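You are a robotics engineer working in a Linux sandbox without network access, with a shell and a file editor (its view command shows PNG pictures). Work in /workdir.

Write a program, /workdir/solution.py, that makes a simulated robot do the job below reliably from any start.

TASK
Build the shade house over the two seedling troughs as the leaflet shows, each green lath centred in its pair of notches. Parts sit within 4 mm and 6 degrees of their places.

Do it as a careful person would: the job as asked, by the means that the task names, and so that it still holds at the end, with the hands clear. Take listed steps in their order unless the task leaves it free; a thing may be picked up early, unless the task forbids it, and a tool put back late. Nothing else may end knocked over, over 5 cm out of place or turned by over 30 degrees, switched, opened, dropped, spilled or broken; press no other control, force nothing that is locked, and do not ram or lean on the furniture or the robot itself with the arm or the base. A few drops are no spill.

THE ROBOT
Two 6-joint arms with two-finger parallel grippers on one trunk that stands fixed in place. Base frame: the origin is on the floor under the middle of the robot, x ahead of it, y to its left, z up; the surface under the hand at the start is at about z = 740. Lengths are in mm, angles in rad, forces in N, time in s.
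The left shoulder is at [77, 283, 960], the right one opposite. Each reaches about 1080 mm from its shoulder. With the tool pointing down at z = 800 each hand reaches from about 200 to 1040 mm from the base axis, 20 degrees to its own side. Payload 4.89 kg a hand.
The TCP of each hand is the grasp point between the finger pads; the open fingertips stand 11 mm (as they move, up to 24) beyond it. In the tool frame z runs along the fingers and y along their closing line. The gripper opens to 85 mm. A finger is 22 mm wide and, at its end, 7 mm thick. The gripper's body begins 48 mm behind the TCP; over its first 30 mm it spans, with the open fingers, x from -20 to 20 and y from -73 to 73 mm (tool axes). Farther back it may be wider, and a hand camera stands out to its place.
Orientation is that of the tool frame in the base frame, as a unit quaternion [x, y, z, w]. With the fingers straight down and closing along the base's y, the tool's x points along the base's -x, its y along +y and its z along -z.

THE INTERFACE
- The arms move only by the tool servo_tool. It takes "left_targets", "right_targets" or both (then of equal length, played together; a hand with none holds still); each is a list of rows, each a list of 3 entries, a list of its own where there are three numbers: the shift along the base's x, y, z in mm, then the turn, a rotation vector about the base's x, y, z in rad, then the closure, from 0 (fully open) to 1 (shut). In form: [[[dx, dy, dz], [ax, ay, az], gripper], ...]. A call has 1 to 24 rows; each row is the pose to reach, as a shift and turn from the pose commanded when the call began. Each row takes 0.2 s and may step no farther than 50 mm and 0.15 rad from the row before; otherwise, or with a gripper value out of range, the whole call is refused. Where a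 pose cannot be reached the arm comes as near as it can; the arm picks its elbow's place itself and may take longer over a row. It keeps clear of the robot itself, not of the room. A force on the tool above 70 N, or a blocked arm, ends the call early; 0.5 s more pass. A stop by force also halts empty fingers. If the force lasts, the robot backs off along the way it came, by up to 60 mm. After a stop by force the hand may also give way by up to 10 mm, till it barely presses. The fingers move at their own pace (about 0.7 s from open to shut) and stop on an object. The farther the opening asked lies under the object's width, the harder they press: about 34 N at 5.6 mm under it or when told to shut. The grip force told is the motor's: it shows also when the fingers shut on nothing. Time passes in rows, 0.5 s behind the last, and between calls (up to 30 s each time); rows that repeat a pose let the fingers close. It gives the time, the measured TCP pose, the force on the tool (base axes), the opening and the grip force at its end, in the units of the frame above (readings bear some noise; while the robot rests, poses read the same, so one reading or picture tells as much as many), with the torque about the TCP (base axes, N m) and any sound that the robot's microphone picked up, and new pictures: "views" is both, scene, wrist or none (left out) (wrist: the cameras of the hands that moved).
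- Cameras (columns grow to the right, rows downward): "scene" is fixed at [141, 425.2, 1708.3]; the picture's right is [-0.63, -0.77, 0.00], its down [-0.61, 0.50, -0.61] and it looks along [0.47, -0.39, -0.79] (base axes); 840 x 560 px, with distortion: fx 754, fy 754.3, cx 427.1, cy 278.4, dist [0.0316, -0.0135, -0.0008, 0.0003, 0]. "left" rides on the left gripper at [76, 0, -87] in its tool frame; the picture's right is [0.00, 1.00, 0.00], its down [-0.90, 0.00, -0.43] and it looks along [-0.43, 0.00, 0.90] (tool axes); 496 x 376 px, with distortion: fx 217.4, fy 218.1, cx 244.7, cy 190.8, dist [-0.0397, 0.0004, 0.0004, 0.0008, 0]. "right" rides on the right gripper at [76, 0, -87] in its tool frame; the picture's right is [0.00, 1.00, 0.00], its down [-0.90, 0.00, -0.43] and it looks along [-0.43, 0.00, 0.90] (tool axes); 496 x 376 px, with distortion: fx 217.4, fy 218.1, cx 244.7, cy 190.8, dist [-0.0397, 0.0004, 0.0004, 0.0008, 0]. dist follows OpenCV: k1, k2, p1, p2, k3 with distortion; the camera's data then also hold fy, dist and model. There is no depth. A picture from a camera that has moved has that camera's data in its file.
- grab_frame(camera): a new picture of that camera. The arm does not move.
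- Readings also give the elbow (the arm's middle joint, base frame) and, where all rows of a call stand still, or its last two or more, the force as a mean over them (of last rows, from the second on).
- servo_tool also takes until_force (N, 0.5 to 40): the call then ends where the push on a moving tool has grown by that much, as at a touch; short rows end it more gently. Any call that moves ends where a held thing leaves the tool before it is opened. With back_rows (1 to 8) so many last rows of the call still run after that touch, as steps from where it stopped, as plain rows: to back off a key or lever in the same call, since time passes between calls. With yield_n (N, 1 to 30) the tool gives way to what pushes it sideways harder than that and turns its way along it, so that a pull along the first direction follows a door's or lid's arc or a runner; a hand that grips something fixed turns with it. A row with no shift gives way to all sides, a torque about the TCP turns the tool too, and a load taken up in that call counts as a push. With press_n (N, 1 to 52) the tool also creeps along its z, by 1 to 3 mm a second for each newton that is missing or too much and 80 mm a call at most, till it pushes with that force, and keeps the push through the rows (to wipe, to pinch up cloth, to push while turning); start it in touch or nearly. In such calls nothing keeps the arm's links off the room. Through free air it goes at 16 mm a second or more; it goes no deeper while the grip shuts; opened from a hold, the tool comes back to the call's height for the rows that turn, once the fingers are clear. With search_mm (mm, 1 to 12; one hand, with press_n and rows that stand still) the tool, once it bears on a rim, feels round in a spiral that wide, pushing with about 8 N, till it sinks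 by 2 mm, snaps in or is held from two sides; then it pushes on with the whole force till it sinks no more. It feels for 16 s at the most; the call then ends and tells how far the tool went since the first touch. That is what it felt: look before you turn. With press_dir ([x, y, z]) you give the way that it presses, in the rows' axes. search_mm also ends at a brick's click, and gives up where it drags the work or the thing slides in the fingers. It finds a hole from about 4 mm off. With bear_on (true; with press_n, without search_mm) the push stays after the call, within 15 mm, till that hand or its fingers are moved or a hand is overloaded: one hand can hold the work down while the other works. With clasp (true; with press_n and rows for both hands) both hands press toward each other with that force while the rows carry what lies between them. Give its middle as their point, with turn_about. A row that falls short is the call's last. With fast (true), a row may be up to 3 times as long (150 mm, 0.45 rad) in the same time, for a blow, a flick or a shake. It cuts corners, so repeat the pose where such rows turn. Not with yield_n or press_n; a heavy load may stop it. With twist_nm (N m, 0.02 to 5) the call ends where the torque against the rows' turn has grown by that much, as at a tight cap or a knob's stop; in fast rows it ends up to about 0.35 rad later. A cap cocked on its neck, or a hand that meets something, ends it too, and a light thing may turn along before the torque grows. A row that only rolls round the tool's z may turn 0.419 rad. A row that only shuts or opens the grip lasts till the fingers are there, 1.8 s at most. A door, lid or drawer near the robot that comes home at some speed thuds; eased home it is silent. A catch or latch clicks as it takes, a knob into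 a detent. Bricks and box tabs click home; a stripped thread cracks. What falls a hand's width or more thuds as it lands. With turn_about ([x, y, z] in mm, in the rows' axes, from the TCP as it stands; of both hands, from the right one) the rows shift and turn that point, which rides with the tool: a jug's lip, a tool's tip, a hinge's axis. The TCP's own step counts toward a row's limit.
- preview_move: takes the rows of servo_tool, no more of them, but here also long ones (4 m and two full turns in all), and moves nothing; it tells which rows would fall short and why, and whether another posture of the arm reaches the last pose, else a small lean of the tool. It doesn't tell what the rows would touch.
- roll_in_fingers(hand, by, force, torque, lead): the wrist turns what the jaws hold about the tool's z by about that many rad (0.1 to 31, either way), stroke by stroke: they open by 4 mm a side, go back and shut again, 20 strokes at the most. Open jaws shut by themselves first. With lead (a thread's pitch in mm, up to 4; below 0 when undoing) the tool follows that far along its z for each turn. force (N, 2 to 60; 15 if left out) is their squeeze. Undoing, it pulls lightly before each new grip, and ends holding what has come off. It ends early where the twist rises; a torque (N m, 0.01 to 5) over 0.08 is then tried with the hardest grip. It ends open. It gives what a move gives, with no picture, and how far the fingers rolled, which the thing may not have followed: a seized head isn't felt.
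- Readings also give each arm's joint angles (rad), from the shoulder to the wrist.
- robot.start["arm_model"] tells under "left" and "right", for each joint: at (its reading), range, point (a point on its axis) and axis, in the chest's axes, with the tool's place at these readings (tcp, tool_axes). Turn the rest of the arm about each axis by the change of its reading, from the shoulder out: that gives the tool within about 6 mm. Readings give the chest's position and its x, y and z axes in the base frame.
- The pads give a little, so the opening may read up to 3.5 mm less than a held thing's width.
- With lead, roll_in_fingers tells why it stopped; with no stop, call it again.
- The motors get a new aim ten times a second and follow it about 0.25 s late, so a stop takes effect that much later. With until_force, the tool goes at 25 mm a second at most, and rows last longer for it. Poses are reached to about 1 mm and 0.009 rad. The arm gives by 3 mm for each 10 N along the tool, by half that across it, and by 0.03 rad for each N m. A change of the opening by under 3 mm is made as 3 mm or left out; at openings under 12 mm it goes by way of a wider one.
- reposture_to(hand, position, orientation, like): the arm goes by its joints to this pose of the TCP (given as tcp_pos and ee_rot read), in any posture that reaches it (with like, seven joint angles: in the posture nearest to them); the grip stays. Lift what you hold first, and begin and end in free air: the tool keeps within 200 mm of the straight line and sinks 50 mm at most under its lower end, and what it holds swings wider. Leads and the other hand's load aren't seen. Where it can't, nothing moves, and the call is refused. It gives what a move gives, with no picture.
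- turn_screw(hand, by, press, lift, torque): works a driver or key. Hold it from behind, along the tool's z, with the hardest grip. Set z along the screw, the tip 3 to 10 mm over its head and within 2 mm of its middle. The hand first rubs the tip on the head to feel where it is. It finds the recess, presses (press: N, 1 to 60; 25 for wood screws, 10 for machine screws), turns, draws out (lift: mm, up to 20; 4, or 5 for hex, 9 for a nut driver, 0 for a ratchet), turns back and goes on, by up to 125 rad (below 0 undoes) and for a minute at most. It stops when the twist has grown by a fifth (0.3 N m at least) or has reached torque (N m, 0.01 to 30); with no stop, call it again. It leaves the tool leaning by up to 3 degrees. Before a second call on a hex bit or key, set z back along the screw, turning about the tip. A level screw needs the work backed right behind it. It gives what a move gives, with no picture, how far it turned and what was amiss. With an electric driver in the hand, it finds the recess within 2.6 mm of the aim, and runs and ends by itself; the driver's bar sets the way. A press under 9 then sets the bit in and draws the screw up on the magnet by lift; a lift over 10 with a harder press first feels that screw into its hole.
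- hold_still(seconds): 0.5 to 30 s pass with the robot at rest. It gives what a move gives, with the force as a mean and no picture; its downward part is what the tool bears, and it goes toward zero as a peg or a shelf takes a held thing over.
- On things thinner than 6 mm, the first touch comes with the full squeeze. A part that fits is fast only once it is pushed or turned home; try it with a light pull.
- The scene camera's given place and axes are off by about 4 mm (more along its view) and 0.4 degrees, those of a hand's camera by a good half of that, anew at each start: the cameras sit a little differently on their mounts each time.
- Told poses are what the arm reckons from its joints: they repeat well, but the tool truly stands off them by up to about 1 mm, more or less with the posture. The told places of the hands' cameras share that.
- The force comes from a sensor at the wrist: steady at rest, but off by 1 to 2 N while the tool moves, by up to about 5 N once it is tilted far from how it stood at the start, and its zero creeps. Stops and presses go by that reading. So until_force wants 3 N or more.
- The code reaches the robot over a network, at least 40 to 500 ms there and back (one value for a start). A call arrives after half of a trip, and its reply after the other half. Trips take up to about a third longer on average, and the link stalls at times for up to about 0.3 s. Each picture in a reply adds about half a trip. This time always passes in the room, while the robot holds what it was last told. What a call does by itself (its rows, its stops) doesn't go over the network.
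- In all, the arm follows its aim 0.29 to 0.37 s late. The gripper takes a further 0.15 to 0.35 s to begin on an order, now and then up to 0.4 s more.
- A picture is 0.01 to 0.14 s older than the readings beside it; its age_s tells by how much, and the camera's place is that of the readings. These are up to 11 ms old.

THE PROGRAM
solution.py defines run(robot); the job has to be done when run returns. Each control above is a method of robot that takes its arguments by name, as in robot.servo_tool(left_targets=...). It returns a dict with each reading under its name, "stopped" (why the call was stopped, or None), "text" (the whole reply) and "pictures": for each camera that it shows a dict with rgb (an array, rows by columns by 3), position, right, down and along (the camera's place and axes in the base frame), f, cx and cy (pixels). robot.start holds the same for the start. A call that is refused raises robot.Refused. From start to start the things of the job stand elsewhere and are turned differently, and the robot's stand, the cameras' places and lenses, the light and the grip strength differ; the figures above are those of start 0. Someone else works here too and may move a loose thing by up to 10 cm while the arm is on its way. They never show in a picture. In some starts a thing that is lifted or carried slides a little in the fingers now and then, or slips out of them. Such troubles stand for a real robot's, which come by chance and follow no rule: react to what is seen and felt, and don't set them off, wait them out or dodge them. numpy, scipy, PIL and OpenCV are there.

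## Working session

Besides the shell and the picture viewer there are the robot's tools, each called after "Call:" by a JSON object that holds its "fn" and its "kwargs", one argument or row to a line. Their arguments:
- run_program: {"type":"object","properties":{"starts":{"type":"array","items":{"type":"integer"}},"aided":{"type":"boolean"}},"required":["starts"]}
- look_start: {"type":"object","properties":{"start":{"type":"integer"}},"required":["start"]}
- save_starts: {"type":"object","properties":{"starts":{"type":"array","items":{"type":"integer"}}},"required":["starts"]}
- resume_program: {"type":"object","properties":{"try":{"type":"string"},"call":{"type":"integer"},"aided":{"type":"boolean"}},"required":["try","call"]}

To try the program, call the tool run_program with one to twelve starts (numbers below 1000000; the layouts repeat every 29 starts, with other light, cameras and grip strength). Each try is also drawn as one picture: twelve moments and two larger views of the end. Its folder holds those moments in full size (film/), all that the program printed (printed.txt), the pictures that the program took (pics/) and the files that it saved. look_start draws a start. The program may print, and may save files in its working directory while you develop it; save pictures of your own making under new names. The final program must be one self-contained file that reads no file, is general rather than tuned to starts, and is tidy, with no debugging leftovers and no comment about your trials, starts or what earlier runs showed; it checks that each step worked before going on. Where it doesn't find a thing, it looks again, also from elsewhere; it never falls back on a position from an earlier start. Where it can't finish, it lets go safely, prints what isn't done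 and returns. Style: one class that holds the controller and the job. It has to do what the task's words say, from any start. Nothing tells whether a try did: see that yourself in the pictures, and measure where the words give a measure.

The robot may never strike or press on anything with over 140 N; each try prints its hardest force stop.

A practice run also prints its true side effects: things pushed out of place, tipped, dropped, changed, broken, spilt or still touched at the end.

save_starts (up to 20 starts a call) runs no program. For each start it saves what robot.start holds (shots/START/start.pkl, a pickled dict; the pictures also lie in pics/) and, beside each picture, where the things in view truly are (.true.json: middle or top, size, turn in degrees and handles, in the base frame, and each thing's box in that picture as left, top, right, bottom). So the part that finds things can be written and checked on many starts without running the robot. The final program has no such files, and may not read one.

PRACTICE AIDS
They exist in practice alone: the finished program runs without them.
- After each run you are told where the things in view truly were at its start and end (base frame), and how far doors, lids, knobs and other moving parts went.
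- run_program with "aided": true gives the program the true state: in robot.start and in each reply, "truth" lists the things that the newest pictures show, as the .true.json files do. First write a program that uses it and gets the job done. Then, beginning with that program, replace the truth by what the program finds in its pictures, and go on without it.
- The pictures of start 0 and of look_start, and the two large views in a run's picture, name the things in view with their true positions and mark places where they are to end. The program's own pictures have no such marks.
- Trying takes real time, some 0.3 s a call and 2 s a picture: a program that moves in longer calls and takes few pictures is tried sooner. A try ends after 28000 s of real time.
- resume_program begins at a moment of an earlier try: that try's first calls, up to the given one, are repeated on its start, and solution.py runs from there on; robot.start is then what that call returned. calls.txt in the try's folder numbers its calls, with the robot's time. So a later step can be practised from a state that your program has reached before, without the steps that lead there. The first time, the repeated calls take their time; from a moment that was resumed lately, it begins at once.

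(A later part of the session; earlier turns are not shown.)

```bash
cd /workdir && cat dev/src/30_vision.py
```

```text
    # ------------------------------------------------------------------ shapes

    @staticmethod
    def face_edges(face, loops, width, weight=1.0, step=7.0, ridge=0.0):
        """Edge samples of a flat face whose material lies to the left of its loops.

        A row holds the point, the direction into the face, the face's normal, the
        face's width there, the sample's weight and, for a thin bright rim, its width.
        """
        rows = []
        for loop in loops:
            corners = np.array(loop, float)
            for a, b in zip(corners, np.roll(corners, -1, 0)):
                side = length(b - a)
                count = 1 if side < 5 else max(5, int(side / step))
                margin = min(2.5 / side, 0.25)
                inward = np.array([a[1] - b[1], b[0] - a[0], 0]) / side
                for share in np.linspace(margin, 1 - margin, count) if count > 1 else [0.5]:
                    point = carry(face, np.append(a + share * (b - a), 0))
                    rows.append(np.r_[point, face[:3, :3] @ inward, face[:3, 2], width, weight, ridge])
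        return np.array(rows)

    def build_outline(self, kind):
        x, y, z = np.array(SIZE[kind]) / 2
        top, bottom = frame((0, 0, z)), spin("x", 180) @ frame((0, 0, z))
        flanks = [spin("x", 90) @ frame((0, 0, y)), spin("z", 180) @ spin("x", 90) @ frame((0, 0, y))]
        ends = [spin("z", turn) @ spin("x", 90) @ frame((0, 0, x)) for turn in (90, -90)]
        plan, edges = rectangle(-x, x, -y, y), self.face_edges
        if kind == "floor":
            holes = [circle((i * HOLE_X, j * HOLE_Y), 5.3)[::-1] for i in (-1, 1) for j in (-1, 1)]
            faces = [edges(top, [plan] + holes, 10)]
        elif kind == "trough":
            faces = [edges(top, [rectangle(1 - x, x - 1, 1 - y, y - 1)], 30, step=5, ridge=2.0)]
        elif kind == "beam":
            cuts = [-x] + [n + side for n in NOTCHES for side in (-9.4, 9.4)] + [x]
            teeth = [rectangle(a, b, -y, y) for a, b in zip(cuts[::2], cuts[1::2])]
            holes = [circle((i * HOLE_X, 0), 5.6)[::-1] for i in (-1, 1)]
            comb = [(-x, -z), (x, -z), (x, z)]
            for n in NOTCHES[::-1]:
                comb += [(n + 8.5, z), (n + 8.5, z - NOTCH_DEPTH), (n - 8.5, z - NOTCH_DEPTH), (n - 8.5, z)]
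            faces = [edges(top, teeth, 16), edges(top, holes, 5), edges(bottom, [plan], 20), edges(bottom, holes, 5)]
            faces += [edges(flank, [comb + [(-x, z)]], 10) for flank in flanks]
            faces += [edges(end, [rectangle(-y, y, -z, z)], 18) for end in ends]
        elif kind == "lath":
            faces = [edges(face, [plan], 2 * y) for face in (top, bottom)]
            faces += [edges(flank, [rectangle(-x, x, -z, z)], 2 * z) for flank in flanks]
            faces += [edges(end, [rectangle(-y, y, -z, z)], 2 * z) for end in ends]
        else:
            faces = [edges(top, [plan], 10, step=12)]
        return np.vstack([np.c_[face, np.full(len(face), n)] for n, face in enumerate(faces)])

    @staticmethod
    def post_outline(eye):
        """Edge samples of a post as they show from this eye, in the post's frame."""
        tip, radius = np.array(SIZE["post"][:2]) / 2
        shoulder, axis, toward = tip - TENON, np.array([1.0, 0, 0]), unit(eye * (0, 1, 1))
        side, rows = np.cross(axis, toward), []
        flanks = [(x, radius) for x in np.linspace(4 - shoulder, shoulder - 4, 14)]
        flanks += [(end * (shoulder + x), TENON_RADIUS) for end in (-1, 1) for x in (4, 7, 10)]
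        for (x, r), out in itertools.product(flanks, (side, -side)):
            rows.append(np.r_[x * axis + r * out, -out, toward, r, 0.6, 0, len(rows)])
        for end in (-1, 1):
            blunt = abs(eye[0] - end * tip) > length(eye[1:])
            point = (tip - CHAMFER, TENON_RADIUS, 45) if blunt else (tip, TENON_RADIUS - CHAMFER, 60)
            facing = end * eye[0] > tip
            for (x, r, step), near in (((shoulder, radius, 15), True), ((shoulder, radius, 15), False), (point, not facing)):
                for angle in np.radians(np.arange(-60, 61, min(step, 20))):
                    out = (np.cos(angle) * toward + np.sin(angle) * side) * (1 if near else -1)
                    directions = (-end * axis, out, 10) if near else (-out, end * axis, 5)
                    rows.append(np.r_[end * x * axis + r * out, *directions, 1, 0, len(rows)])
        rows = np.array(rows)
        ray = rows[:, None, :3] + unit(eye - rows[:, :3])[:, None] * np.arange(1, 50, 1.5)[:, None]
        thickness = np.where(np.abs(ray[..., 0]) < shoulder, radius, TENON_RADIUS) * (np.abs(ray[..., 0]) < tip - 1)
        return rows[np.all(length(ray[..., 1:]) > 0.85 * thickness, 1)]

    def edges_seen(self, part, eye):
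        """The part's edge samples that face this eye, in the base frame."""
        local = carry(inverse(part.pose), eye)
        if part.kind == "post":
            rows = self.post_outline(local)
        else:
            rows = self.outlines[part.kind]
            rows = rows[np.sum(unit(local - rows[:, :3]) * rows[:, 6:9], 1) > 0.15]
            rows[:, 10] *= np.where(rows[:, 6:9] @ part.pose[2, :3] > 0.6, 1.0, 0.25)
        turn = part.pose[:3, :3].T
        return Record(point=carry(part.pose, rows[:, :3]), inward=rows[:, 3:6] @ turn, normal=rows[:, 6:9] @ turn,
                      width=rows[:, 9], weight=rows[:, 10], ridge=rows[:, 11], face=rows[:, 12])

    @staticmethod
    def tip_reach(gap):
        """How far the fingertips stand beyond the TCP at this opening."""
        return np.sqrt(57.5 ** 2 - (gap / 2 - 5.65) ** 2) - 33.1

    def hand_spheres(self, gap):
        """Spheres (x, y, z, radius in the tool frame) that cover the gripper and its camera."""
        gap = round(gap)
        if gap not in self.hand_shapes:
            y, tip = gap / 2, self.tip_reach(gap)
            finger = [(x, y + 3.3, z, 3.3) for x in (-7.7, -2.6, 2.6, 7.7) for z in np.linspace(tip - 3.3, tip - 35, 8)]
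            finger += [(x, y + out, tip - 0.5, 0.5) for x in (-10.5, 10.5) for out in (0.5, 6)]
            finger += [(x, y + 10, z, 3.7) for x in (-4, 0, 4) for z in np.linspace(tip - 9.5, tip - 35, 7)]
            knuckle, hub = np.array([y + 7.5, tip - 44.5]), np.array([y + 26, tip - 51])
            elbow = np.array([62.5, -87.5 + 1.5 * (tip - 11)])
            for a, b, half in ((knuckle, hub, 7), (hub, elbow, 7.5), (knuckle, (13, -77), 12), (elbow, (35, -83), 4)):
                finger += [(x, *place, 7.0) for x in (-half, 0, half) for place in np.linspace(a, b, 8)]
            body = [(x, v, z, 12.0) for x in (-8, 8) for v in (-16, 0, 16) for z in (-61, -76)]
            body += [(0, 0, z, 39.0) for z in range(-115, -200, -20)] + [(0, v, -84, 18.0) for v in (-24, 24)]
            body += [(x, v, -106, 12.0) for x, v in circle((0, 0), 26, 12)]
            body += [(-43, v, z, 14.0) for v in (-8, 8) for z in (-95, -113)]
            body += [(82, v, -99, 17.0) for v in (-9, 9)] + [(x, 0, -110 + 0.43 * (x - 62), 10.0) for x in (46, 62)]
            self.hand_shapes[gap] = np.vstack([finger, np.multiply(finger, (1, -1, 1, 1)), body])
        return self.hand_shapes[gap]

    @staticmethod
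    def solids(part):
        """Rounded boxes (pose, half sizes, radius) that cover a part."""
        half = np.array(SIZE[part.kind]) / 2
        if part.kind == "post":
            return [(part.pose, half - (TENON + 3, 9, 9), 9.0), (part.pose, half - (5, 9, 9), 5.0)]
        if part.kind == "trough":
            return [(part.pose, half, 0.0), (part.pose @ frame((0, 0, half[2])), np.array([60.0, 0, 0]), PLANT_HEIGHT)]
        return [(part.pose, half, 0.0)]

    # ---------------------------------------------------------------- pictures

    def look(self, hand):
        """Takes a picture with the hand's camera, whose place also tells the tool's pose best."""
        self.play(hand, [hand.tool])
        picture = self.robot.grab_frame(camera=hand.name)["pictures"][hand.name]
        told = np.eye(4)
        told[:3] = np.array([picture[key] for key in ("right", "down", "along", "position")], float).T
        told[:3, :3] = Rotation.from_matrix(told[:3, :3]).as_matrix()
        image = cv2.GaussianBlur(np.asarray(picture["rgb"], np.float32)[..., :3], (0, 0), 0.7)
        lens = (picture["f"], picture.get("fy", picture["f"]), picture["cx"], picture["cy"])
        view = Record(hand=hand, told=told, image=image, lens=lens, dist=picture.get("dist", np.zeros(5)))
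        hand.mounts.append(inverse(hand.tool) @ told)
        mounts = np.array(hand.mounts)
        hand.mount = frame(mounts[:, :3, 3].mean(0), Rotation.from_matrix(mounts[:, :3, :3]).mean().as_rotvec())
        hand.tool = told @ inverse(hand.mount)
        view.clear = self.clear_pixels(view, hand.gap)
        return view

    @staticmethod
    def eye(view):
        return view.told @ view.hand.camera_fix

    def project(self, view, points):
        """Pixels of points in the base frame; points behind the camera land off the picture."""
        local = carry(inverse(self.eye(view)), points)
        x, y = np.clip(np.moveaxis(local[..., :2] / np.maximum(local[..., 2:], 1e-3), -1, 0), -2.2, 2.2)
        k1, k2, p1, p2, k3 = view.dist
        r2 = x * x + y * y
        radial = 1 + r2 * (k1 + r2 * (k2 + r2 * k3))
        fx, fy, cx, cy = view.lens
        return np.stack([fx * (x * radial + 2 * p1 * x * y + p2 * (r2 + 2 * x * x)) + cx,
                         fy * (y * radial + 2 * p2 * x * y + p1 * (r2 + 2 * y * y)) + cy], -1)

    @staticmethod
    def sample(image, pixels):
        pixels = pixels.astype(np.float32)
        return cv2.remap(image, pixels[..., 0], pixels[..., 1], cv2.INTER_LINEAR)

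    def clear_pixels(self, view, gap):
        """1 where the picture is not taken up by the hand's own gripper."""
        height, width = view.image.shape[:2]
        fx, fy, cx, cy = view.lens
        grid = np.stack(np.meshgrid(np.arange(0.5, width, 2), np.arange(0.5, height, 2)), -1)
        flat = cv2.undistortPoints(grid.reshape(-1, 1, 2), np.array([[fx, 0, cx], [0, fy, cy], [0, 0, 1]]),
                                   np.array(view.dist, float))[:, 0]
        rays = unit(np.c_[flat, np.ones(len(flat))]).astype(np.float32)
        spheres = self.hand_spheres(gap)
        spheres = spheres[spheres[:, 0] < 40]
        centres = carry(inverse(view.hand.mount @ view.hand.camera_fix), spheres[:, :3])
        limit = np.sqrt(length(centres) ** 2 - (spheres[:, 3] + 1.0) ** 2)
        clear = ~np.any(rays @ centres.T.astype(np.float32) > limit, 1)
        clear = cv2.resize(clear.reshape(grid.shape[:2]).astype(np.float32), (width, height))
        clear = cv2.morphologyEx(clear, cv2.MORPH_OPEN, np.ones((7, 7), np.uint8))
        clear[:2] = clear[-2:] = clear[:, :2] = clear[:, -2:] = 0
        return clear

    def hidden(self, eye, points, others):
        """Which points lie behind one of the other parts, seen from the eye."""
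        result = np.zeros(len(points), bool)
        for part in others:
            for pose, half, radius in self.solids(part):
                back = inverse(pose)
                start, rays = carry(back, eye), (points - eye) @ back[:3, :3].T
                rays[np.abs(rays) < 1e-9] = 1e-9
                half = half + radius + (1.0, 1.0, -0.5)
                a, b = (-half - start) / rays, (half - start) / rays
                enter, leave = np.minimum(a, b).max(1), np.maximum(a, b).min(1)
                result |= (enter < leave) & (leave > 0) & (enter < 1 - 4 / length(rays))
        return result

    def trace(self, view, part, reach, others):
        """Looks across each visible edge of the part for the real edge, within reach mm."""
        eye = self.eye(view)[:3, 3]
        edge = self.edges_seen(part, eye)
        if not len(edge.point):
            return None
        pixel = self.project(view, edge.point)
        slope = np.stack([self.project(view, edge.point + 0.1 * axis) - pixel for axis in np.eye(3)], -1) / 0.1
        along = unit(np.einsum("nij,nj->ni", slope, np.cross(edge.normal, edge.inward)))
        across = along[:, ::-1] * (1, -1)
        scale = np.einsum("ni,nij,nj->n", across, slope, edge.inward)
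        across *= -np.sign(scale)[:, None]
        scale = np.abs(scale)
        keep = self.sample(view.clear, pixel[:, None] + across[:, None] * np.array([-2, 0, 2])[:, None]).min(1) > 0.9
        keep &= (scale * edge.width > 2.5) & ~self.hidden(eye, edge.point, others)
        if keep.sum() < 3:
            return None
        edge = Record(**{name: values[keep] for name, values in vars(edge).items()})
        pixel, slope, along, across, scale = (values[keep] for values in (pixel, slope, along, across, scale))

        span = np.clip(reach * view.lens[0] / length(edge.point - eye), 2.0, 16.0)
        steps = np.arange(-np.ceil(span.max()) - 5, np.ceil(span.max()) + 5.1, 0.5)
        line = pixel[:, None] + across[:, None] * steps[:, None]
        colours = sum(self.sample(view.image, line + shift * along[:, None]) for shift in (-1, 0, 1)) / 3
        usable = (self.sample(view.clear, line) > 0.9) & (np.abs(steps) <= span[:, None])
        inside = pixel - across * np.minimum(0.45 * scale * edge.width, 3 + span)[:, None]
        strength, score = self.edge_scores(edge, colours, self.sample(view.image, inside[:, None])[:, 0], scale)
        peak = (strength >= np.roll(strength, 1, 1)) & (strength > np.roll(strength, -1, 1))
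        score = score * peak * usable * (1 - 0.5 * (steps / span[:, None]) ** 2)
        rows, best = np.arange(len(pixel)), np.clip(score.argmax(1), 2, len(steps) - 3)
        before, at, after = (strength[rows, best + shift] for shift in (-2, 0, 2))
        offset = steps[best] + np.clip(0.5 * (before - after) / np.minimum(before - 2 * at + after, -1e-6), -0.5, 0.5)
        found = np.clip(score[rows, best] / 22, 0, 1) ** 2
        return Record(point=edge.point, offset=offset, span=span, found=found, weight=edge.weight, pixel=pixel,
                      across=across, gradient=np.einsum("ni,nij->nj", across, slope), ridge=edge.ridge)

    @staticmethod
    def edge_scores(edge, colours, inside, scale):
        """How sharp, and how much like this face's border, each place on the search lines is."""
        change = np.roll(colours, -2, 1) - np.roll(colours, 2, 1)
        if edge.ridge.any():
            rise = change.min(2) * (change.min(2) > 0) + change.max(2) * (change.max(2) < 0)
            half = np.clip(np.round(edge.ridge * scale), 3, 8).astype(int)[:, None]
            index = np.arange(rise.shape[1])
            up = np.take_along_axis(rise, (index - half) % len(index), 1)
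            down = -np.take_along_axis(rise, (index + half) % len(index), 1)
            return up + down, 2 * np.sqrt(np.maximum(up, 0) * np.maximum(down, 0))
        own = np.zeros_like(inside)
        for face in np.unique(edge.face):
            own[edge.face == face] = np.median(inside[edge.face == face], 0)
        own = 0.6 * own + 0.4 * inside
        apart = length(colours - own[:, None]) / (0.25 * length(own) + 20)[:, None]
        inner, outer = np.roll(apart, 4, 1), np.roll(apart, -4, 1)
        strength = length(change)
        return strength, strength * np.exp(-0.5 * inner ** 2) * (outer > 0.7 * inner)

    def fit(self, parts, views, sigma, reaches=(4, 2, 1, 1), axes=np.eye(3), calibrate=False):
        """Moves the parts, as one body, onto their edges in the views.

        sigma says how far the body may be off, in mm and degrees along these axes. With
        calibrate, the mount of the views' camera is corrected too. Returns the share of
        the visible edges that were found, their number and the pose's remaining doubt.
        """
        sigma = np.r_[sigma[:3], np.radians(sigma[3:])]
        prior = 1 / np.r_[sigma, [3.0] * 3, [0.006] * 3] ** 2
        prior[6:] *= 1.0 if calibrate else 1e9
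        total, hand = np.zeros(12), views[0].hand
        others = self.things()
        result = Record(share=0.0, count=0.0, visible=0.0, score=0.0, doubt=sigma, traces=[])
        for reach in reaches:
            centre = parts[0].pose[:3, 3]
            rows, result.traces = [], []
            for view, part in itertools.product(views, parts):
                seen = self.trace(view, part, reach, [other for other in others if other is not part])
                if seen is not None:
                    eye, g = self.eye(view), seen.gradient
                    rows.append(np.c_[g @ axes, np.cross(seen.point - centre, g) @ axes, -g @ eye[:3, :3],
                                      -np.cross(seen.point - eye[:3, 3], g) @ eye[:3, :3],
                                      seen.offset, seen.span, seen.found, seen.weight])
                    result.traces.append((view, seen))
            if not rows:
                return result
            rows = np.vstack(rows)
            slopes, (offset, span, found, weight) = rows[:, :12], rows[:, 12:].T
            step = np.zeros(12)
            for shrink in (1.3, 1.0, 0.8, 0.6, 0.5):
                miss = offset - slopes @ step
                trust = weight * found / (1 + (miss / (0.5 * shrink * span)) ** 2) ** 2 / 0.7 ** 2
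                normal = slopes.T @ (slopes * trust[:, None]) + np.diag(prior)
                step = np.linalg.solve(normal, slopes.T @ (trust * offset) - prior * total)
            total += step
            move = frame(centre + axes @ step[:3], axes @ step[3:6]) @ frame(-centre)
            for part in parts:
                part.pose = move @ part.pose
            if calibrate:
                hand.camera_fix = hand.camera_fix @ frame(step[6:9], step[9:])
            miss, sharp = np.abs(offset - slopes @ step), np.minimum(4 * found, 1)
            on_edge = (miss < 1.0) * sharp
            result.score = weight @ (1.5 * sharp * np.exp(-0.5 * (miss / 0.6) ** 2) - 0.5)
            result.share, result.count = np.average(on_edge, weights=weight ** 2), np.sum(on_edge * weight)
            result.visible = np.sum(weight)
            result.doubt = np.sqrt(np.diag(np.linalg.inv(normal)))[:6]
        return result

    def refit(self, part, views, firm, loose, starts=(), axes=np.eye(3), bias=0.12):
        """Fits the part where it is thought to be, unless it fits clearly better somewhere else.

        Tried are the given starts and shifts along the part's length. firm and loose are the
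        sigmas for a part that has stayed and for one that has moved.
        """
        starts = [part.pose @ frame((shift, 0, 0)) for shift in range(-105, 106, 7)] + list(starts)
        best = self.fit([part], views, firm, (1.5, 1, 1), axes)
        best.score, pose, trials = best.score + bias * best.visible, part.pose, []
        for part.pose in starts:
            trials.append((self.fit([part], views, np.multiply(loose, 0.7), (4, 2, 1), axes).score, part.pose))
        for _, part.pose in sorted(trials, key=lambda trial: -trial[0])[:4]:
            found = [self.fit([part], views, loose, (1.5, 1), axes) for _ in range(2)][-1]
            if found.score > best.score:
                best, pose = found, part.pose
        part.pose = pose
        return best
```

```bash
cd /workdir && cat dev/src/40_find.py
```

```text
    # ----------------------------------------------------------------- finding

    def things(self, kind=None):
        """The parts, or those of one kind, whose place is known."""
        return [part for part in self.parts if part.pose is not None and kind in (None, part.kind)]

    @staticmethod
    def likeness(kind, view):
        """How much, from 0 to 1, each pixel has the kind's colour."""
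        red, green, blue = np.moveaxis(view.image + 10, -1, 0)
        redness, blueness, spread = np.add(COLOUR[kind], (*view.hand.cast, 0)).tolist()
        too_red, overexposed = np.log(red / green) - redness, red > 257
        stray = np.where(overexposed, np.maximum(too_red, 0), too_red) ** 2 + (np.log(blue / green) - blueness) ** 2
        light = {"board": (135 - green) / 25, "leaflet": (green - 135) / 30}.get(kind, (green - 45) / 30)
        return np.clip(1.4 * np.exp(-0.5 * stray / spread ** 2), 0, 1) * np.clip(light, 0, 1)

    def silhouette(self, view, parts):
        mask = np.zeros(view.clear.shape, np.uint8)
        corners = np.array(list(itertools.product((-1, 1), repeat=3)))
        for pose, half, radius in itertools.chain(*map(self.solids, parts)):
            pixels = self.project(view, carry(pose, corners * (half + radius + 1)))
            cv2.fillConvexPoly(mask, cv2.convexHull(np.round(pixels).astype(np.int32)), 1)
        return mask

    def colour_map(self, kind, views, level):
        """A plan of where the views show the kind's colour at this height, known things left out."""
        grid = np.stack(np.meshgrid(np.arange(*TABLE_X, CELL), np.arange(*TABLE_Y, CELL), [level - TABLE_Z]), -1)
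        grid = grid[:, :, 0] + self.middle
        known = [thing for thing in self.things() if thing is not self.board]
        tall = [thing for thing in known if thing.pose[2, 3] > level + 20]
        alike = [thing for thing in known if self.likeness_between(kind, thing.kind)]
        total, weights = 0.0, 0.0
        for view in views:
            pixels = self.project(view, grid)
            weight = self.sample(view.clear * (1 - self.silhouette(view, tall)), pixels)
            weight = weight * (400 / length(grid - self.eye(view)[:3, 3])) ** 4
            total += weight * self.sample(self.likeness(kind, view) * (1 - self.silhouette(view, alike)), pixels)
            weights += weight
        return (total / (weights + 0.03)).astype(np.float32)

    @staticmethod
    def likeness_between(kind, other):
        return kind != "board" and (other == "leaflet" or length(np.subtract(COLOUR[kind], COLOUR[other])) < 0.15)

    def peaks(self, plan, half, rim_weight, yaws, front_only=False):
        """The likeliest places (x, y, yaw) of a bright rectangle on the plan, the best first."""
        reach = int((np.hypot(*half) + 12) / CELL)
        u, v = np.meshgrid(*[np.arange(-reach, reach + 1) * CELL] * 2)
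        best, best_yaw = np.zeros_like(plan), np.zeros_like(plan)
        for yaw in yaws:
            cos, sin = np.cos(np.radians(yaw)), np.sin(np.radians(yaw))
            along, across = cos * u + sin * v, cos * v - sin * u
            outside = np.maximum(np.abs(along) - half[0], np.abs(across) - half[1])
            inner = np.clip(0.5 - outside / CELL, 0, 1)
            rim = (outside > 3) & (outside < 10) & ((across < 0) | (not front_only))
            score = cv2.filter2D(plan, -1, inner / inner.sum() - rim_weight * rim / rim.sum(), borderType=0)
            best_yaw[score > best] = yaw
            best = np.maximum(best, score)
        while best.max() > 0.2:
            row, column = np.unravel_index(best.argmax(), best.shape)
            yield *self.middle[:2] + (TABLE_X[0] + column * CELL, TABLE_Y[0] + row * CELL), best_yaw[row, column]
            cv2.ellipse(best, (int(column), int(row)), (int(half[0] / CELL) + 4, int(half[1] / CELL) + 4),
                        float(best_yaw[row, column]), 0, 360, 0, -1)

    def guesses(self, kind, views, rest, count):
        """Lists of poses in which parts of this kind may lie on something of the height rest."""
        x, y, z = np.array(SIZE[kind]) / 2
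        if kind == "leaflet":
            foot = frame((0, -12, 0)) @ spin("x", LEAFLET_LEAN) @ frame((0, y, 0))
            spots = self.peaks(self.colour_map(kind, views, rest), (x, 12), 1.0, range(-135, -44, 3), True)
            return [[frame((a, b, rest)) @ spin("z", yaw) @ foot] for a, b, yaw in itertools.islice(spots, count)]
        seats = self.seats if self.floor.pose is not None else []
        result = [[self.seat_pose(seat)] for seat in seats if seat.kind == kind and seat.part is None]
        if kind == "post" and self.rack.pose is not None:
            standing = frame((0, 0, SIZE["rack"][2] / 2 - TENON + x)) @ spin("y", -90)
            result += [[self.rack.pose @ frame((along, 0, 0)) @ standing] for along in RACK_HOLES]
        half = {"trough": (40, 9), "post": (x - TENON, y)}.get(kind, (x, y))
        rolls = {"beam": (0, 90, -90, 180), "lath": (0, 90)}.get(kind, (0,))
        spots = self.peaks(self.colour_map(kind, views, rest + 2 * z), half, 0.6, range(0, 180, 3))
        return result + [[frame((a, b, rest + z)) @ spin("z", yaw) @ spin("x", roll) for roll in rolls]
                         for a, b, yaw in itertools.islice(spots, count)]

    def shows_colour(self, part, views):
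        """How much the views show the part's colour where it is thought to be; 1 if they can't tell."""
        if part.kind in ("board", "leaflet") or abs(part.pose[2, 0]) > 0.99:
            return 1.0
        x, _, z = np.array(SIZE[part.kind]) / 2
        reach = 32 if part.kind == "trough" else 0.75 * x
        points = carry(raised(part.pose, z), np.linspace((-reach, 0, 0), (reach, 0, 0), 15))
        others, shown = [thing for thing in self.things() if thing is not part], []
        for view in views:
            pixels = self.project(view, points)[:, None]
            free = (self.sample(view.clear, pixels)[:, 0] > 0.9) & ~self.hidden(self.eye(view)[:3, 3], points, others)
            shown.extend(self.sample(self.likeness(part.kind, view), pixels)[free, 0])
        return np.mean(shown) if len(shown) > 3 else 1.0

    def balance(self, hand, views):
        """Learns the colour cast of the hand's camera from how the bare floor shows."""
        points = carry(self.floor.pose, np.array(list(itertools.product(range(-100, 101, 10), range(-80, 81, 10), [10]))))
        colours = []
        for view in views:
            pixels = self.project(view, points)[:, None]
            colours.extend(self.sample(view.image, pixels)[self.sample(view.clear, pixels) > 0.9])
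        colours = np.array([colour + 10 for colour in colours if 60 < colour.max() < 245])
        if len(colours) > 20:
            hand.cast = np.median(np.log(colours[:, ::2] / colours[:, 1:2]), 0) - COLOUR["floor"][:2]
        self.note("cast", hand.name, len(colours), np.round(hand.cast, 2))

    def best_views(self, part, views, count):
        """The views that show the part best."""
        points = carry(part.pose, np.outer(np.linspace(-0.5, 0.5, 7), (SIZE[part.kind][0], 0, 0)))

        def shown(view):
            clear = self.sample(view.clear, self.project(view, points)[:, None])[:, 0]
            return np.sum(clear / length(points - self.eye(view)[:3, 3]))

        return sorted(views, key=shown, reverse=True)[:count]

    def judge(self, kind, pose, views):
        """Fits a part of this kind from a guessed pose; its merit is 0 where the views don't bear it out."""
        trial, fixed = Record(kind=kind, pose=pose), kind in ("board", "rack", "floor")
        sigma = (10, 10, 4, 0.01, 0.01, 4) if fixed else (10, 10, 10, 12, 12, 6)
        views = self.best_views(trial, views, 6) if kind in SYMMETRIES else views
        found = self.fit([trial], views, sigma, (12, 8, 5, 3, 2, 1.5, 1))
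        colour = self.shows_colour(trial, views)
        share, count = (0.8, 100) if kind == "floor" else (0.55, 30)
        trial.merit = found.share * found.count ** 0.3 * (found.share > share and found.count > count and colour > 0.25)
        self.note("  judge", kind, round(found.share, 2), int(found.count), round(colour, 2), trial.pose[:3, 3].round(1))
        return trial

    def missing(self, kind=None):
        return [part for part in self.parts if part.pose is None and kind in (None, part.kind)]

    def find(self, kind, views, rests=(TABLE_Z + BOARD,)):
        """Looks for the missing parts of a kind in these views, lying at these heights."""
        for rest in rests:
            if not self.missing(kind):
                break
            guesses = self.guesses(kind, views, rest, len(self.missing(kind)) + 2)
            trials = [self.judge(kind, pose, views) for poses in guesses for pose in poses]
            for trial in sorted(trials, key=lambda trial: -trial.merit):
                body = self.swept(self.part_spheres(kind), [trial.pose])
                if trial.merit and self.missing(kind) and self.clearance(body, self.things(kind)) > -4:
                    if kind in SYMMETRIES:
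                        self.refit(trial, self.best_views(trial, views, 4), (1, 1, 1, 1, 1, 1), (5, 5, 5, 5, 5, 3))
                    part = self.missing(kind)[0]
                    part.pose = self.settled(trial)
                    self.note("found", kind, part.pose[:3, 3].round(1), part.pose[:3, 0].round(2), part.pose[:3, 2].round(2))
                    if part is self.floor:
                        self.lay_out_seats()
                    self.count_if_seated(part)
        return not self.missing(kind)

    @staticmethod
    def settled(part):
        """The part's pose, turned in itself so that z or x is up, and levelled if it nearly is."""
        pose = max((part.pose @ turn for turn in SYMMETRIES.get(part.kind, [np.eye(4)])),
                   key=lambda pose: pose[2, 2] + 2 * pose[2, 0] * (abs(pose[2, 0]) > 0.7))
        axis = pose[:3, np.abs(pose[2, :3]).argmax()]
        lean = np.cross(axis * np.sign(axis[2]), UP)
        if part.kind != "leaflet" and length(lean) < 0.06 and (abs(pose[2, 0]) < 0.015 or abs(pose[2, 0]) > 0.9997):
            pose = frame(pose[:3, 3], lean) @ frame(-pose[:3, 3]) @ pose
        return pose

    def find_rack(self, views):
        """Finds the board, and on one of its two ends the rack."""
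        if self.find("board", views, [TABLE_Z]) and self.rack.pose is None:
            places = [self.board.pose @ spin("z", turn) @ frame(RACK_ON_BOARD) for turn in (0, 180)]
            trial = max((self.judge("rack", place, views) for place in places), key=lambda trial: trial.merit)
            self.rack.pose = trial.pose if trial.merit else None

    def look_at(self, hand, point, distance, yaw=0.0, pitch=0.0):
        """A list with a picture of the point, taken from as near overhead as the arm can; empty if it can't."""
        for lean in (0, 12, 24, 36):
            outward = unit(np.cross(point - hand.base, UP)) * np.radians(lean)
            goal = frame(point, outward) @ tool_at((0, 0, 0), yaw, pitch) @ frame((-20, 0, -distance))
            if self.posture(hand, goal).effort[0] < 3 and self.travel(hand, goal):
                return [self.look(hand)]
        return []

    def look_over(self, hand, shift=0.0):
        """Pictures from high above of the hand's half of the work."""
        places = ((-110, 330), (60, 300), (-60, 30))
        return sum((self.look_at(hand, self.middle + (x + shift, y * hand.side, 0), 325)
                    for x, y in places), [])

    def calibrate(self, hand, far_views):
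        """Learns how the camera really sits on the hand from pictures of the floor from all sides."""
        views, centre = [], self.floor.pose[:3, 3]
        for distance, yaw, pitch in ((165, 85, -15), (190, 0, 20), (150, -85, 0), (180, -160, 10)):
            views += self.look_at(hand, centre, distance, yaw * hand.side, pitch)
        found = self.fit([self.floor], views + far_views, (8, 8, 2, 0.01, 0.01, 2), (10, 6, 4, 2, 1, 1), calibrate=True)
        self.note("calibrated", hand.name, len(views), round(found.share, 2), self.floor.pose[:3, 3].round(2))
        return views

    def survey(self):
        """Finds everything on the table."""
        for hand in self.hands.values():
            self.glide(hand, raised(hand.tool, max(0, 1060 - hand.tool[2, 3])))
        views = []
        for hand, x in itertools.product(self.hands.values(), (600, 750, 450)):
            if self.floor.pose is None:
                views += self.look_at(hand, np.array([x, 30 * hand.side, TABLE_Z]), 325)
                for hand.cast in CASTS:
                    if self.find("floor", views):
                        break
        if self.floor.pose is None:
            raise Stuck("the floor is not to be seen")
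        self.middle[:2] = self.floor.pose[:2, 3]
        for hand in self.hands.values():
            for shift in (0, 90):
                if not shift or self.leaflet.pose is None:
                    views += self.look_over(hand, shift)
                    self.balance(hand, [view for view in views if view.hand is hand])
                    self.find("leaflet", views, [TABLE_Z])
            views += self.calibrate(hand, [view for view in views if view.hand is hand])
        self.leaflet.pose = None
        self.find("leaflet", views, [TABLE_Z])
        self.find_rack(views)
        for kind in ("post", "trough", "beam", "lath"):
            self.find(kind, views)

    def lose(self, part):
        """Forgets where a part is, but not where it last was."""
        part.last_place, part.pose = part.pose[:3, 3], None
        if part.seat is not None:
            part.seat.part = part.seat = None

    def search(self, hand):
        """Looks for a missing part round where it last was, then all over the table."""
        self.set_opening(hand, max(hand.opening, 30.0))
        part, views = self.missing()[0], []
        centre = np.append(part.last_place[:2], TABLE_Z + 30)
        near = hand if abs(centre[1]) < 150 else self.hands["left" if centre[1] > 0 else "right"]
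        for shifts in (((-40, -70), (-40, 70)), ((80, 90), (80, -90), (-130, 0)), ()):
            for shift in shifts:
                views += self.look_at(near, centre + (*shift, 0), 250)
            for other in () if shifts else self.hands.values():
                views += self.look_over(other)
            self.check_things(views)
            if part is self.board or part is self.rack:
                self.find_rack(views)
            elif part is self.leaflet:
                self.find("leaflet", views, [TABLE_Z])
            else:
                self.find(part.kind, views, [TABLE_Z + BOARD + height for height in (0, 25, 60, 100, 145)])
            if part.pose is not None:
                return
        raise Stuck(f"a {part.kind} is not to be found")

    def count_if_seated(self, part):
        """Counts the part as built in if both its ends are where an empty seat wants them."""
        for seat in self.seats if self.floor.pose is not None else []:
            if seat.kind == part.kind and seat.part is None:
                goal = self.nearest_turn(seat.kind, self.seat_pose(seat), part.pose)
                ends = np.outer((-0.4, 0.4), (SIZE[part.kind][0], 0, 0))
                misfit = length(carry(part.pose, ends) - carry(goal, ends)).max()
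                if misfit < 8:
                    self.note("  misfit", (carry(part.pose, ends) - carry(goal, ends)).ravel().round(1), round(apart(part.pose, goal)[1], 1))
                if misfit < 2.6 and apart(part.pose, goal)[1] < 4.5:
                    part.seat, seat.part = seat, part

    def house(self):
        return [self.floor] + [seat.part for seat in self.seats if seat.part is not None]

    def covered(self, part):
        """Whether the part is in its seat and later parts have been built over it."""
        later = {"trough": "lath", "post": "beam", "beam": "lath"}.get(part.kind)
        return part.seat is not None and any(seat.kind == later and seat.part for seat in self.seats)

    def check_things(self, views):
        """Follows the house and the parts in these views, and loses those that are gone."""
        if self.floor.pose is not None:
            found = self.fit(self.house(), views, (1.5, 1.5, 0.5, 0.01, 0.01, 0.3))
            if found.visible > 40 and found.share < 0.35:
                self.note("  house lost", round(found.share, 2), int(found.visible))
                for part in self.house():
                    self.lose(part)
        held = [hand.load for hand in self.hands.values()]
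        for part in self.things():
            if part.kind not in SYMMETRIES or any(part is load for load in held):
                continue
            before = part.pose
            if part.seat is None:
                found = self.fit([part], views, (2, 2, 0.2, 0.1, 0.1, 1), (5, 3, 1.5, 1))
            else:
                found = self.fit([part], views, (0.5, 0.5, 0.1, 0.05, 0.05, 0.1), (2, 1, 1))
            if found.visible > 15 and not self.covered(part):
                colour = self.shows_colour(part, views)
                if found.share < 0.5 or colour < 0.3:
                    self.note("  doubt", part.kind, before[:3, 3].round(), round(found.share, 2), int(found.visible), round(colour, 2))
                if found.share < (0.3 if colour > 0.2 else 0.65):
                    self.lose(part)
                    continue
            if found.visible < 15 or found.share < 0.5 or (part.seat is not None and part.kind != "beam"):
                part.pose = before

    def note(self, *words):
        print(*words)
```

```bash
cd /workdir && cat dev/src/50_plan.py dev/src/60_job.py
```

```text
    # ---------------------------------------------------------------- planning

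    def lay_out_seats(self):
        """Lists the places to fill in the leaflet's order; within a step, the far ones first."""
        places = {"trough": [(0, y) for y in (-RECESS_Y, RECESS_Y)],
                  "post": [(x, y) for x in (-HOLE_X, HOLE_X) for y in (-HOLE_Y, HOLE_Y)],
                  "beam": [(0, y) for y in (-HOLE_Y, HOLE_Y)],
                  "lath": [(x, 0) for x in NOTCHES]}
        self.seats = []
        for kind, spots in places.items():
            toward = self.floor.pose[:2, :2].T @ (1, 0.2 if kind == "lath" else -0.2)
            self.seats += [Record(kind=kind, at=at, part=None) for at in sorted(spots, key=lambda at: -toward @ at)]

    def seat_pose(self, seat):
        """Where the seat's part belongs, on the floor as it was last seen."""
        top, height = SIZE["floor"][2] / 2, SIZE[seat.kind][2] / 2
        shoulder = top + SIZE["post"][0] - 2 * TENON
        z, turn = {"trough": (top - RECESS_DEPTH + height, np.eye(4)),
                   "post": ((top + shoulder) / 2, spin("y", -90)),
                   "beam": (shoulder + height, np.eye(4)),
                   "lath": (shoulder + SIZE["beam"][2] - NOTCH_DEPTH + height, spin("z", 90))}[seat.kind]
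        pose = self.floor.pose @ frame((*seat.at, z)) @ turn
        beams = [part for part in self.house() if part.kind == "beam"]
        if seat.kind == "lath" and len(beams) == 2:
            notches = [carry(inverse(pose) @ beam.pose, np.outer(NOTCHES, (1, 0, 0))) for beam in beams]
            first, second = (row[np.abs(row[:, 1]).argmin()] for row in notches)
            yaw = np.arctan((second[1] - first[1]) / (second[0] - first[0]))
            pose = pose @ frame((0, (first[1] + second[1]) / 2, 0), yaw * UP)
        return pose

    @staticmethod
    def nearest_turn(kind, goal, pose):
        """The goal, turned as the part's shape allows so that it is nearest to this pose."""
        goal = min((goal @ turn for turn in SYMMETRIES[kind]), key=lambda turned: apart(turned, pose)[1])
        if kind == "post":
            goal = goal @ frame(turn=(turn_of(inverse(goal) @ pose)[0], 0, 0))
        return goal

    @staticmethod
    def lies_on(part):
        """The turn about its length, in degrees, that takes the part's z to its face that is up."""
        if part.kind == "post":
            return 0
        return int(90 * round(np.arctan2(-part.pose[2, 1], part.pose[2, 2]) / (np.pi / 2)))

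    def grips(self, kind, side_up):
        """Ways to grip a part: the tool's pose in the part's frame as it closes and once it holds."""
        if (kind, side_up) in self.grip_tables:
            return self.grip_tables[kind, side_up]
        reach, width, height = SIZE[kind][0] / 2, *(SIZE[kind][:0:-1] if side_up % 180 else SIZE[kind][1:])
        if kind == "post":
            shapes = [(along, lean, 0, sink, extra) for along in (20, 30) for lean in (90, 80, 70, 60, 50, 40)
                      for sink, extra in ((12 * np.cos(np.radians(lean)), 0), (7 - 11 * np.sin(np.radians(lean)), 1))]
        else:
            heights = [height - 7] if side_up else {"trough": (9, 14), "beam": (2.5, 7), "lath": (2, 4.5)}[kind]
            shapes = [(along, lean, roll, height / 2 - tip - 11 * abs(np.sin(np.radians(lean))),
                       (along / 45) ** 2 + (roll / 8) ** 2 + shallow)
                      for along in np.arange(-0.8, 0.81, 0.08) * reach for lean in (0, -10, 10, -20, 20, -30, 30)
                      for roll in (0, -12, 12, -24, 24) for shallow, tip in enumerate(heights)]
        table = []
        for (along, lean, roll, sink, cost), flip in itertools.product(shapes, (0, 180)):
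            hold = frame((along, 0, -sink)) @ tool_at((0, 0, 0)) @ spin("y", lean) @ spin("z", flip)
            hold = hold @ frame((0, 0, -self.tip_reach(width)))
            marks = [(-reach, 0, 0)] if kind == "post" else [(end * min(reach, HOLE_X + 10), 0, height / 2) for end in (-1, 1)]
            sight = carry(inverse(hold), np.array(marks)) - CAMERA
            bearing = np.degrees(np.arctan2(-sight[:, 0], sight[:, 2]))
            unseen = np.min(np.maximum(np.maximum(-5 - bearing, bearing - 28), 0))
            table.append(Record(take=spin("x", side_up + roll) @ hold, hold=spin("x", side_up) @ hold, width=width,
                                cost=cost + min(unseen / 2.5, 5)))
        return self.grip_tables.setdefault((kind, side_up), table)

    @staticmethod
    def backed_off(tool, distance):
        """The tool drawn up along its finger pads."""
        return frame(distance * unit(UP - tool[2, 1] * tool[:3, 1])) @ tool

    def crowding(self, hand, tool, gap, things):
        """How unpleasantly near to things the open hand comes on its way down to this pose (inf: it touches)."""
        if self.clearance(self.robot_spheres(hand, [tool], gap), things, 2.0) < 0.7:
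            return np.inf
        way = [self.backed_off(tool, distance) for distance in (5, 15, 30, 45, HOVER)]
        room = self.clearance(self.robot_spheres(hand, way, gap), things, 6.5)
        return ((6.5 - room) / 2) ** 2 if room > 1.2 else np.inf

    def strain(self, hand, tools):
        """The cost, for the arm, of working at each of these tool poses."""
        flat = tools.reshape(-1, 4, 4)
        tilt = np.degrees(np.arccos(np.clip(-flat[:, 2, 2], -1, 1)))
        effort = np.maximum(*(self.posture(hand, raised(flat, height)).effort for height in (0, HOVER)))
        return np.where(tilt < 75, effort + (tilt / 18) ** 2, np.inf).reshape(tools.shape[:-2])

    def best_pose(self, hand, tools, strains, gaps, things):
        """The cost, index and opening of the best of these tool poses, its crowding counted."""
        best = (np.inf, None, None)
        for index in np.argsort(strains):
            for gap, extra in gaps:
                if strains[index] + extra < best[0]:
                    best = min(best, (strains[index] + extra + self.crowding(hand, tools[index], gap, things), index, gap),
                               key=lambda choice: choice[0])
        return best

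    def plan(self, parts, goals, goal_costs=0.0):
        """The easiest way to take one of the parts to one of the goal poses; None if there is none."""
        options = []
        for part, hand in itertools.product(parts, self.hands.values()):
            others = [thing for thing in self.things() if thing is not part]
            lifted = self.swept(self.part_spheres(part.kind), [raised(part.pose, height) for height in (18, 35, 50)])
            covered = 20.0 * (self.clearance(lifted, others, 0.0) < -2)
            grips = self.grips(part.kind, self.lies_on(part))
            turns = np.array(SYMMETRIES["post"] if part.kind == "post" else [np.eye(4)])
            takes = (part.pose @ turns) @ np.array([grip.take for grip in grips])[:, None]
            puts = np.array(goals) @ np.array([grip.hold for grip in grips])[:, None]
            taking, putting = self.strain(hand, takes), self.strain(hand, puts) + goal_costs
            for n, grip in enumerate(grips):
                extra = grip.cost + covered + 0.3 * hand.parked + 2 * max(hand.tries - 1, 0)
                options.append((extra + taking[n].min() + putting[n].min(), extra, part, hand, grip, turns, others,
                                takes[n], taking[n], puts[n], putting[n]))
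        best = Record(cost=np.inf)
        options.sort(key=lambda option: option[0])
        for least, extra, part, hand, grip, turns, others, takes, taking, puts, putting in options[:2500]:
            if least >= best.cost:
                break
            gaps = ((grip.width + 11, 0.0), (grip.width + RELEASE, 2.0))
            take_cost, start, gap = self.best_pose(hand, takes, taking, gaps, others)
            if extra + take_cost + putting.min() >= best.cost:
                continue
            put_cost, end, _ = self.best_pose(hand, puts, putting, [(grip.width + RELEASE, 0.0)], others)
            if extra + take_cost + put_cost < best.cost:
                ends = (raised(takes[start], LIFT), raised(puts[end], LIFT))
                if self.route(hand, *ends, grip.width, part, grip.hold):
                    best = Record(cost=extra + take_cost + put_cost, part=part, hand=hand, grip=grip, turn=turns[start],
                                  gap=gap, goal=goals[end])
        return best if best.cost < np.inf else None

    def free_spots(self, part):
        """Poses in which the part would lie flat and alone on the board, and what each costs."""
        others = [thing for thing in self.things() if thing is not part and thing is not self.board]
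        (x, y, z), (board_x, board_y, board_z) = np.array(SIZE[part.kind]) / 2, np.array(SIZE["board"]) / 2
        spots = []
        for yaw, reach in ((0, (x, y + 30)), (90, (y + 30, x))):
            for a, b in itertools.product(np.linspace(reach[0] - board_x, board_x - reach[0], 21),
                                          np.linspace(reach[1] - board_y, board_y - reach[1], 7)):
                pose = self.board.pose @ frame((a, b, board_z + z)) @ spin("z", yaw)
                room = self.clearance(self.swept(self.part_spheres(part.kind), [raised(pose, 45 - z)]) * (1, 1, 0, 1)
                                      + (0, 0, pose[2, 3], 0), others, 60.0)
                spots.append((room, pose))
        spots = sorted(spots, key=lambda spot: length(spot[1][:3, 3] - self.middle) / 20 - spot[0])[:10]
        return [pose for room, pose in spots if room > 8]

    # --------------------------------------------------------------- handling

    def reach_down(self, hand, part, tool, height):
        """Lowers the open fingers to this height above the grip, and gives up if they meet anything."""
        if self.feel(hand, self.backed_off(tool, height), 6.0, 5.0):
            self.glide(hand, self.backed_off(tool, HOVER))
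            self.lose(part)
            raise Setback(f"the fingers met something beside a {part.kind}")

    def pick_up(self, plan):
        """Looks at the part from just above it, takes it as planned and lifts it."""
        hand, part, grip = plan.hand, plan.part, plan.grip
        hand.opening, planned, tool = plan.gap, part.pose, part.pose @ plan.turn @ grip.take
        if not self.travel(hand, self.backed_off(tool, HOVER)):
            raise Setback(f"a {part.kind} is out of the arm's reach")
        top = max(pose[2, 3] + np.abs(pose[2, :3]) @ half + radius for pose, half, radius in self.solids(part))
        self.reach_down(hand, part, tool, min(top + 8 - carry(tool, self.tip_reach(plan.gap) * UP)[2], HOVER - 5))
        views = [self.look(hand)]
        self.check_things(views)
        if not self.missing():
            self.refit(part, views, (0.7, 0.7, 0.3, 0.2, 0.2, 0.5), (4, 4, 2, 3, 3, 2))
        if self.missing() or max(apart(part.pose, planned)) > 5:
            self.note("  moved", part.kind, planned[:3, 3].round(1), None if part.pose is None else part.pose[:3, 3].round(1))
            self.glide(hand, self.backed_off(tool, HOVER))
            raise Setback("something has been moved")
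        self.note("take", part.kind, hand.name, round(plan.cost, 1), part.pose[:3, 3].round(1), (part.pose - planned)[:3, 3].round(1), plan.gap)
        tool = part.pose @ plan.turn @ grip.take
        self.reach_down(hand, part, tool, 0.0)
        self.set_opening(hand, 0.0)
        if abs(hand.gap - grip.width) > 4.5:
            self.set_opening(hand, max(plan.gap, hand.gap + RELEASE))
            self.glide(hand, self.backed_off(tool, HOVER))
            self.lose(part)
            raise Setback(f"the fingers did not close on a {part.kind}")
        if part.seat is not None:
            part.seat.part = part.seat = None
        hand.load, hand.width, hand.grip = part, grip.width, grip.hold @ inverse(tool) @ hand.tool
        self.glide(hand, raised(hand.tool, LIFT), 12.0)

    def measure_grip(self, hand, view, bias):
        """Finds out from the hand's own picture how the part sits in the fingers."""
        part, tool = hand.load, hand.tool
        expected = part.pose = tool @ inverse(hand.grip)
        pads, roll = tool @ frame((0, 0, self.tip_reach(hand.width) - 8)), 3.0 if part.kind == "trough" else 0.3
        starts = [pads @ spin("y", pitch) @ inverse(pads) @ expected @ frame((shift, 0, 0))
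                  for shift in (-7, 0, 7) for pitch in range(-40, 41, 4)]
        found = self.refit(part, [view], (0.8, 0.4, 0.8, roll, 0.5, 0.3), (5, 0.5, 5, roll, 5, 0.5), starts, tool[:3, :3], bias)
        change = inverse(tool) @ part.pose @ inverse(expected) @ tool
        self.note("  grip", round(found.share, 2), int(found.count), (tool[:3, :3].T @ (part.pose - expected)[:3, 3]).round(1), np.degrees(turn_of(change)).round(1))
        if found.share < 0.45 or found.count < 12:
            part.pose = expected
            raise Setback(f"it does not show how a {part.kind} sits in the fingers")
        hand.grip = inverse(part.pose) @ tool

    def show_against_board(self, hand, tool):
        """Goes to the nearest pose about this one from which the held post's foot shows against the dark board."""
        others = [thing for thing in self.things() if thing is not hand.load and thing.kind != "lath"]
        for shift in np.vstack([circle((0, 0), distance, 12) for distance in (35, 60, 90, 130, 180)]):
            place = frame((*shift, 20)) @ tool
            foot = min(carry(place @ inverse(hand.grip), np.outer((-60, 60), (1, 0, 0))), key=lambda end: end[2])
            eye = carry(place, np.array(CAMERA))
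            rays = np.c_[circle(foot[:2], 16, 8), np.full(8, foot[2])] - eye
            ground = eye + rays * (TABLE_Z + BOARD + 2 - eye[2]) / rays[:, 2:]
            inside = np.abs(carry(inverse(self.board.pose), ground)) < np.add(SIZE["board"], 10) / 2
            if inside.all() and not self.hidden(eye, ground, others).any() and self.travel(hand, place):
                return

    def let_go(self, hand):
        part, hand.load = hand.load, None
        self.set_opening(hand, hand.width + RELEASE)
        self.glide(hand, self.backed_off(hand.tool, HOVER), 15.0)
        return part

    def line_up(self, hand, seat, goal, bias):
        """The tool pose that puts the held part into its seat, as pictures from just above it show."""
        part, height = hand.load, SEAT_DEPTH[seat.kind] + 18
        for _ in range(3):
            if seat.kind == "post":
                self.show_against_board(hand, raised(goal @ hand.grip, height))
                self.measure_grip(hand, self.look(hand), bias)
                goal = self.nearest_turn(seat.kind, goal, part.pose)
            if not self.travel(hand, raised(goal @ hand.grip, height)):
                raise Setback(f"the seat of a {seat.kind} is out of the arm's reach")
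            view = self.look(hand)
            self.check_things([view])
            if self.floor.pose is None:
                raise Setback("the house has been moved")
            self.measure_grip(hand, view, 0.25 if seat.kind == "post" else bias)
            goal = self.nearest_turn(seat.kind, self.seat_pose(seat), part.pose)
            tool = goal @ hand.grip
            distance, angle = apart(raised(tool, hand.tool[2, 3] - tool[2, 3]), hand.tool)
            self.note("  off", (tool - hand.tool)[:3, 3].round(1), round(angle, 1))
            if distance < 4 and angle < 2.5:
                break
        return tool

    def insert(self, hand, seat, goal):
        """Lines the held part up over its seat by sight and lowers it by touch."""
        depth = SEAT_DEPTH[seat.kind]
        for attempt, nudge in enumerate(((0, 0), (0, 0), (0, 1.3), (0, -1.3), (1.3, 0), (-1.3, 0))):
            tool = self.line_up(hand, seat, goal, 0.0 if attempt else 0.12)
            goal, tool = tool @ inverse(hand.grip), frame((*nudge, 0)) @ tool
            things = [thing for thing in self.things() if thing is not hand.load]
            room = self.clearance(self.robot_spheres(hand, [tool], hand.width + RELEASE), things, 0.5)
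            if room < -2.5:
                raise Setback(f"a {seat.kind} has slid too far in the fingers")
            self.glide(hand, raised(tool, depth + 4))
            for force in (4.0, 8.0):
                touched = self.feel(hand, raised(tool, -5), force)
                short = hand.tool[2, 3] - tool[2, 3]
                self.note("  felt", touched, round(short, 1), (hand.tool - tool)[:2, 3].round(1))
                if short < min(0.2 + 0.15 * attempt, 0.6) * depth + 0.5 - room:
                    return
            self.glide(hand, raised(tool, depth + 18), 10.0)
        raise Setback(f"a {seat.kind} did not go into its place")

    def set_aside(self, hand):
        """Lays the held part down, as flat as the grip allows, on a free spot or else right below the hand."""
        part, tools, slopes = hand.load, [], []
        others = [thing for thing in self.things() if thing is not part]
        turns = SYMMETRIES[part.kind][::2] if part.kind == "post" else SYMMETRIES[part.kind]
        for spot, turn, slope in itertools.product(self.free_spots(part), turns, (0, -15, 15, -30, 30)):
            lift = SIZE[part.kind][0] / 2 * abs(np.sin(np.radians(slope)))
            tools.append(raised(spot, lift) @ spin("y", slope) @ turn @ hand.grip)
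            slopes.append(abs(slope))
        if tools:
            strains = self.strain(hand, np.array(tools)) + slopes
            _, index, _ = self.best_pose(hand, tools, strains, [(hand.width + RELEASE, 0.0)], others)
            if index is not None:
                self.travel(hand, raised(tools[index], LIFT))
        self.feel(hand, raised(hand.tool, TABLE_Z - hand.tool[2, 3]), 4.0, 4.0)
        self.lose(self.let_go(hand))

    def move_aside(self, part):
        """Takes a part to a free spot; one that lies on its side is tipped toward its right way up."""
        side_up, goals, costs = self.lies_on(part), [], []
        rolls = {0: [0], 90: [-38], -90: [38]}.get(side_up, [-116, 116])
        for spot, turn, roll in itertools.product(self.free_spots(part), (0, 180), rolls):
            pose = spot @ spin("z", turn) @ spin("x", roll)
            sunk = np.abs(pose[2, :3]) @ SIZE[part.kind] / 2 - SIZE[part.kind][2] / 2
            for height in (1, 4, 8, 14, 20) if roll else (0,):
                goals.append(raised(pose, sunk + height))
                costs.append(height / 3)
        plan = self.plan([part], goals, np.array(costs)) if goals else None
        if plan is None:
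            raise Setback(f"there is no way to take a {part.kind}")
        self.pick_up(plan)
        hand = plan.hand
        if not self.travel(hand, raised(plan.goal @ hand.grip, LIFT)):
            raise Setback("a free spot is out of the arm's reach")
        self.feel(hand, plan.goal @ hand.grip, 5.0, 4.0)
        self.lose(self.let_go(hand))

    def fill(self, seat):
        """One attempt at getting a part into this seat."""
        loose = [part for part in self.things(seat.kind) if part.seat is None]
        ready = [part for part in loose if self.lies_on(part) == 0]
        goals = [self.seat_pose(seat) @ turn for turn in SYMMETRIES[seat.kind][:24]]
        plan = self.plan(ready, goals)
        if plan is None:
            self.move_aside(min(loose, key=lambda part: self.lies_on(part) == 0))
            return
        hand = plan.hand
        hand.tries += 1
        self.pick_up(plan)
        self.insert(hand, seat, plan.goal)
        for other in self.hands.values():
            other.tries = 0
        part = self.let_go(hand)
        part.pose = self.nearest_turn(seat.kind, self.seat_pose(seat), part.pose)
        views = [self.look(hand)]
        self.check_things(views)
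        if part.pose is not None and self.floor.pose is not None:
            found = self.refit(part, views, (0.7, 0.7, 0.5, 0.5, 0.5, 0.5), (4, 4, 4, 3, 3, 2))
            self.note("  put", round(found.share, 2), int(found.count), part.pose[:3, 3].round(1))
            if found.share > 0.55:
                self.count_if_seated(part)
            if part.seat is None:
                self.lose(part)

    # ------------------------------------------------------------------ the job

    def build(self):
        self.survey()
        hand, setbacks = self.hands["right"], 0
        for _ in range(60):
            try:
                for hand in self.hands.values():
                    if hand.load is not None:
                        self.set_aside(hand)
                hand = min(self.hands.values(), key=lambda hand: hand.parked)
                empty = [seat for seat in self.seats if seat.part is None]
                if self.missing():
                    self.search(hand)
                elif empty:
                    self.fill(empty[0])
                else:
                    return
            except Setback as setback:
                print("Trying again:", setback)
                setbacks += 1
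                if setbacks > 20:
                    break
        raise Stuck("too many attempts have failed")

    def run(self):
        try:
            self.build()
        except (Stuck, Setback, self.robot.Refused) as reason:
            print("Stopping:", reason)
        for hand in self.hands.values():
            try:
                if hand.load is not None:
                    self.set_aside(hand)
                self.park(hand)
            except (Stuck, Setback, self.robot.Refused) as reason:
                print(f"The {hand.name} hand could not be cleared:", reason)
        empty = [seat.kind for seat in self.seats if seat.part is None]
        if not self.seats:
            print("Not done: nothing has been built.")
        elif empty:
            print("Not done:", ", ".join(f"{empty.count(kind)} x {kind}" for kind in dict.fromkeys(empty)))
        else:
            print("The shade house is built.")


def run(robot):
    ShadeHouseBuilder(robot).run()
```

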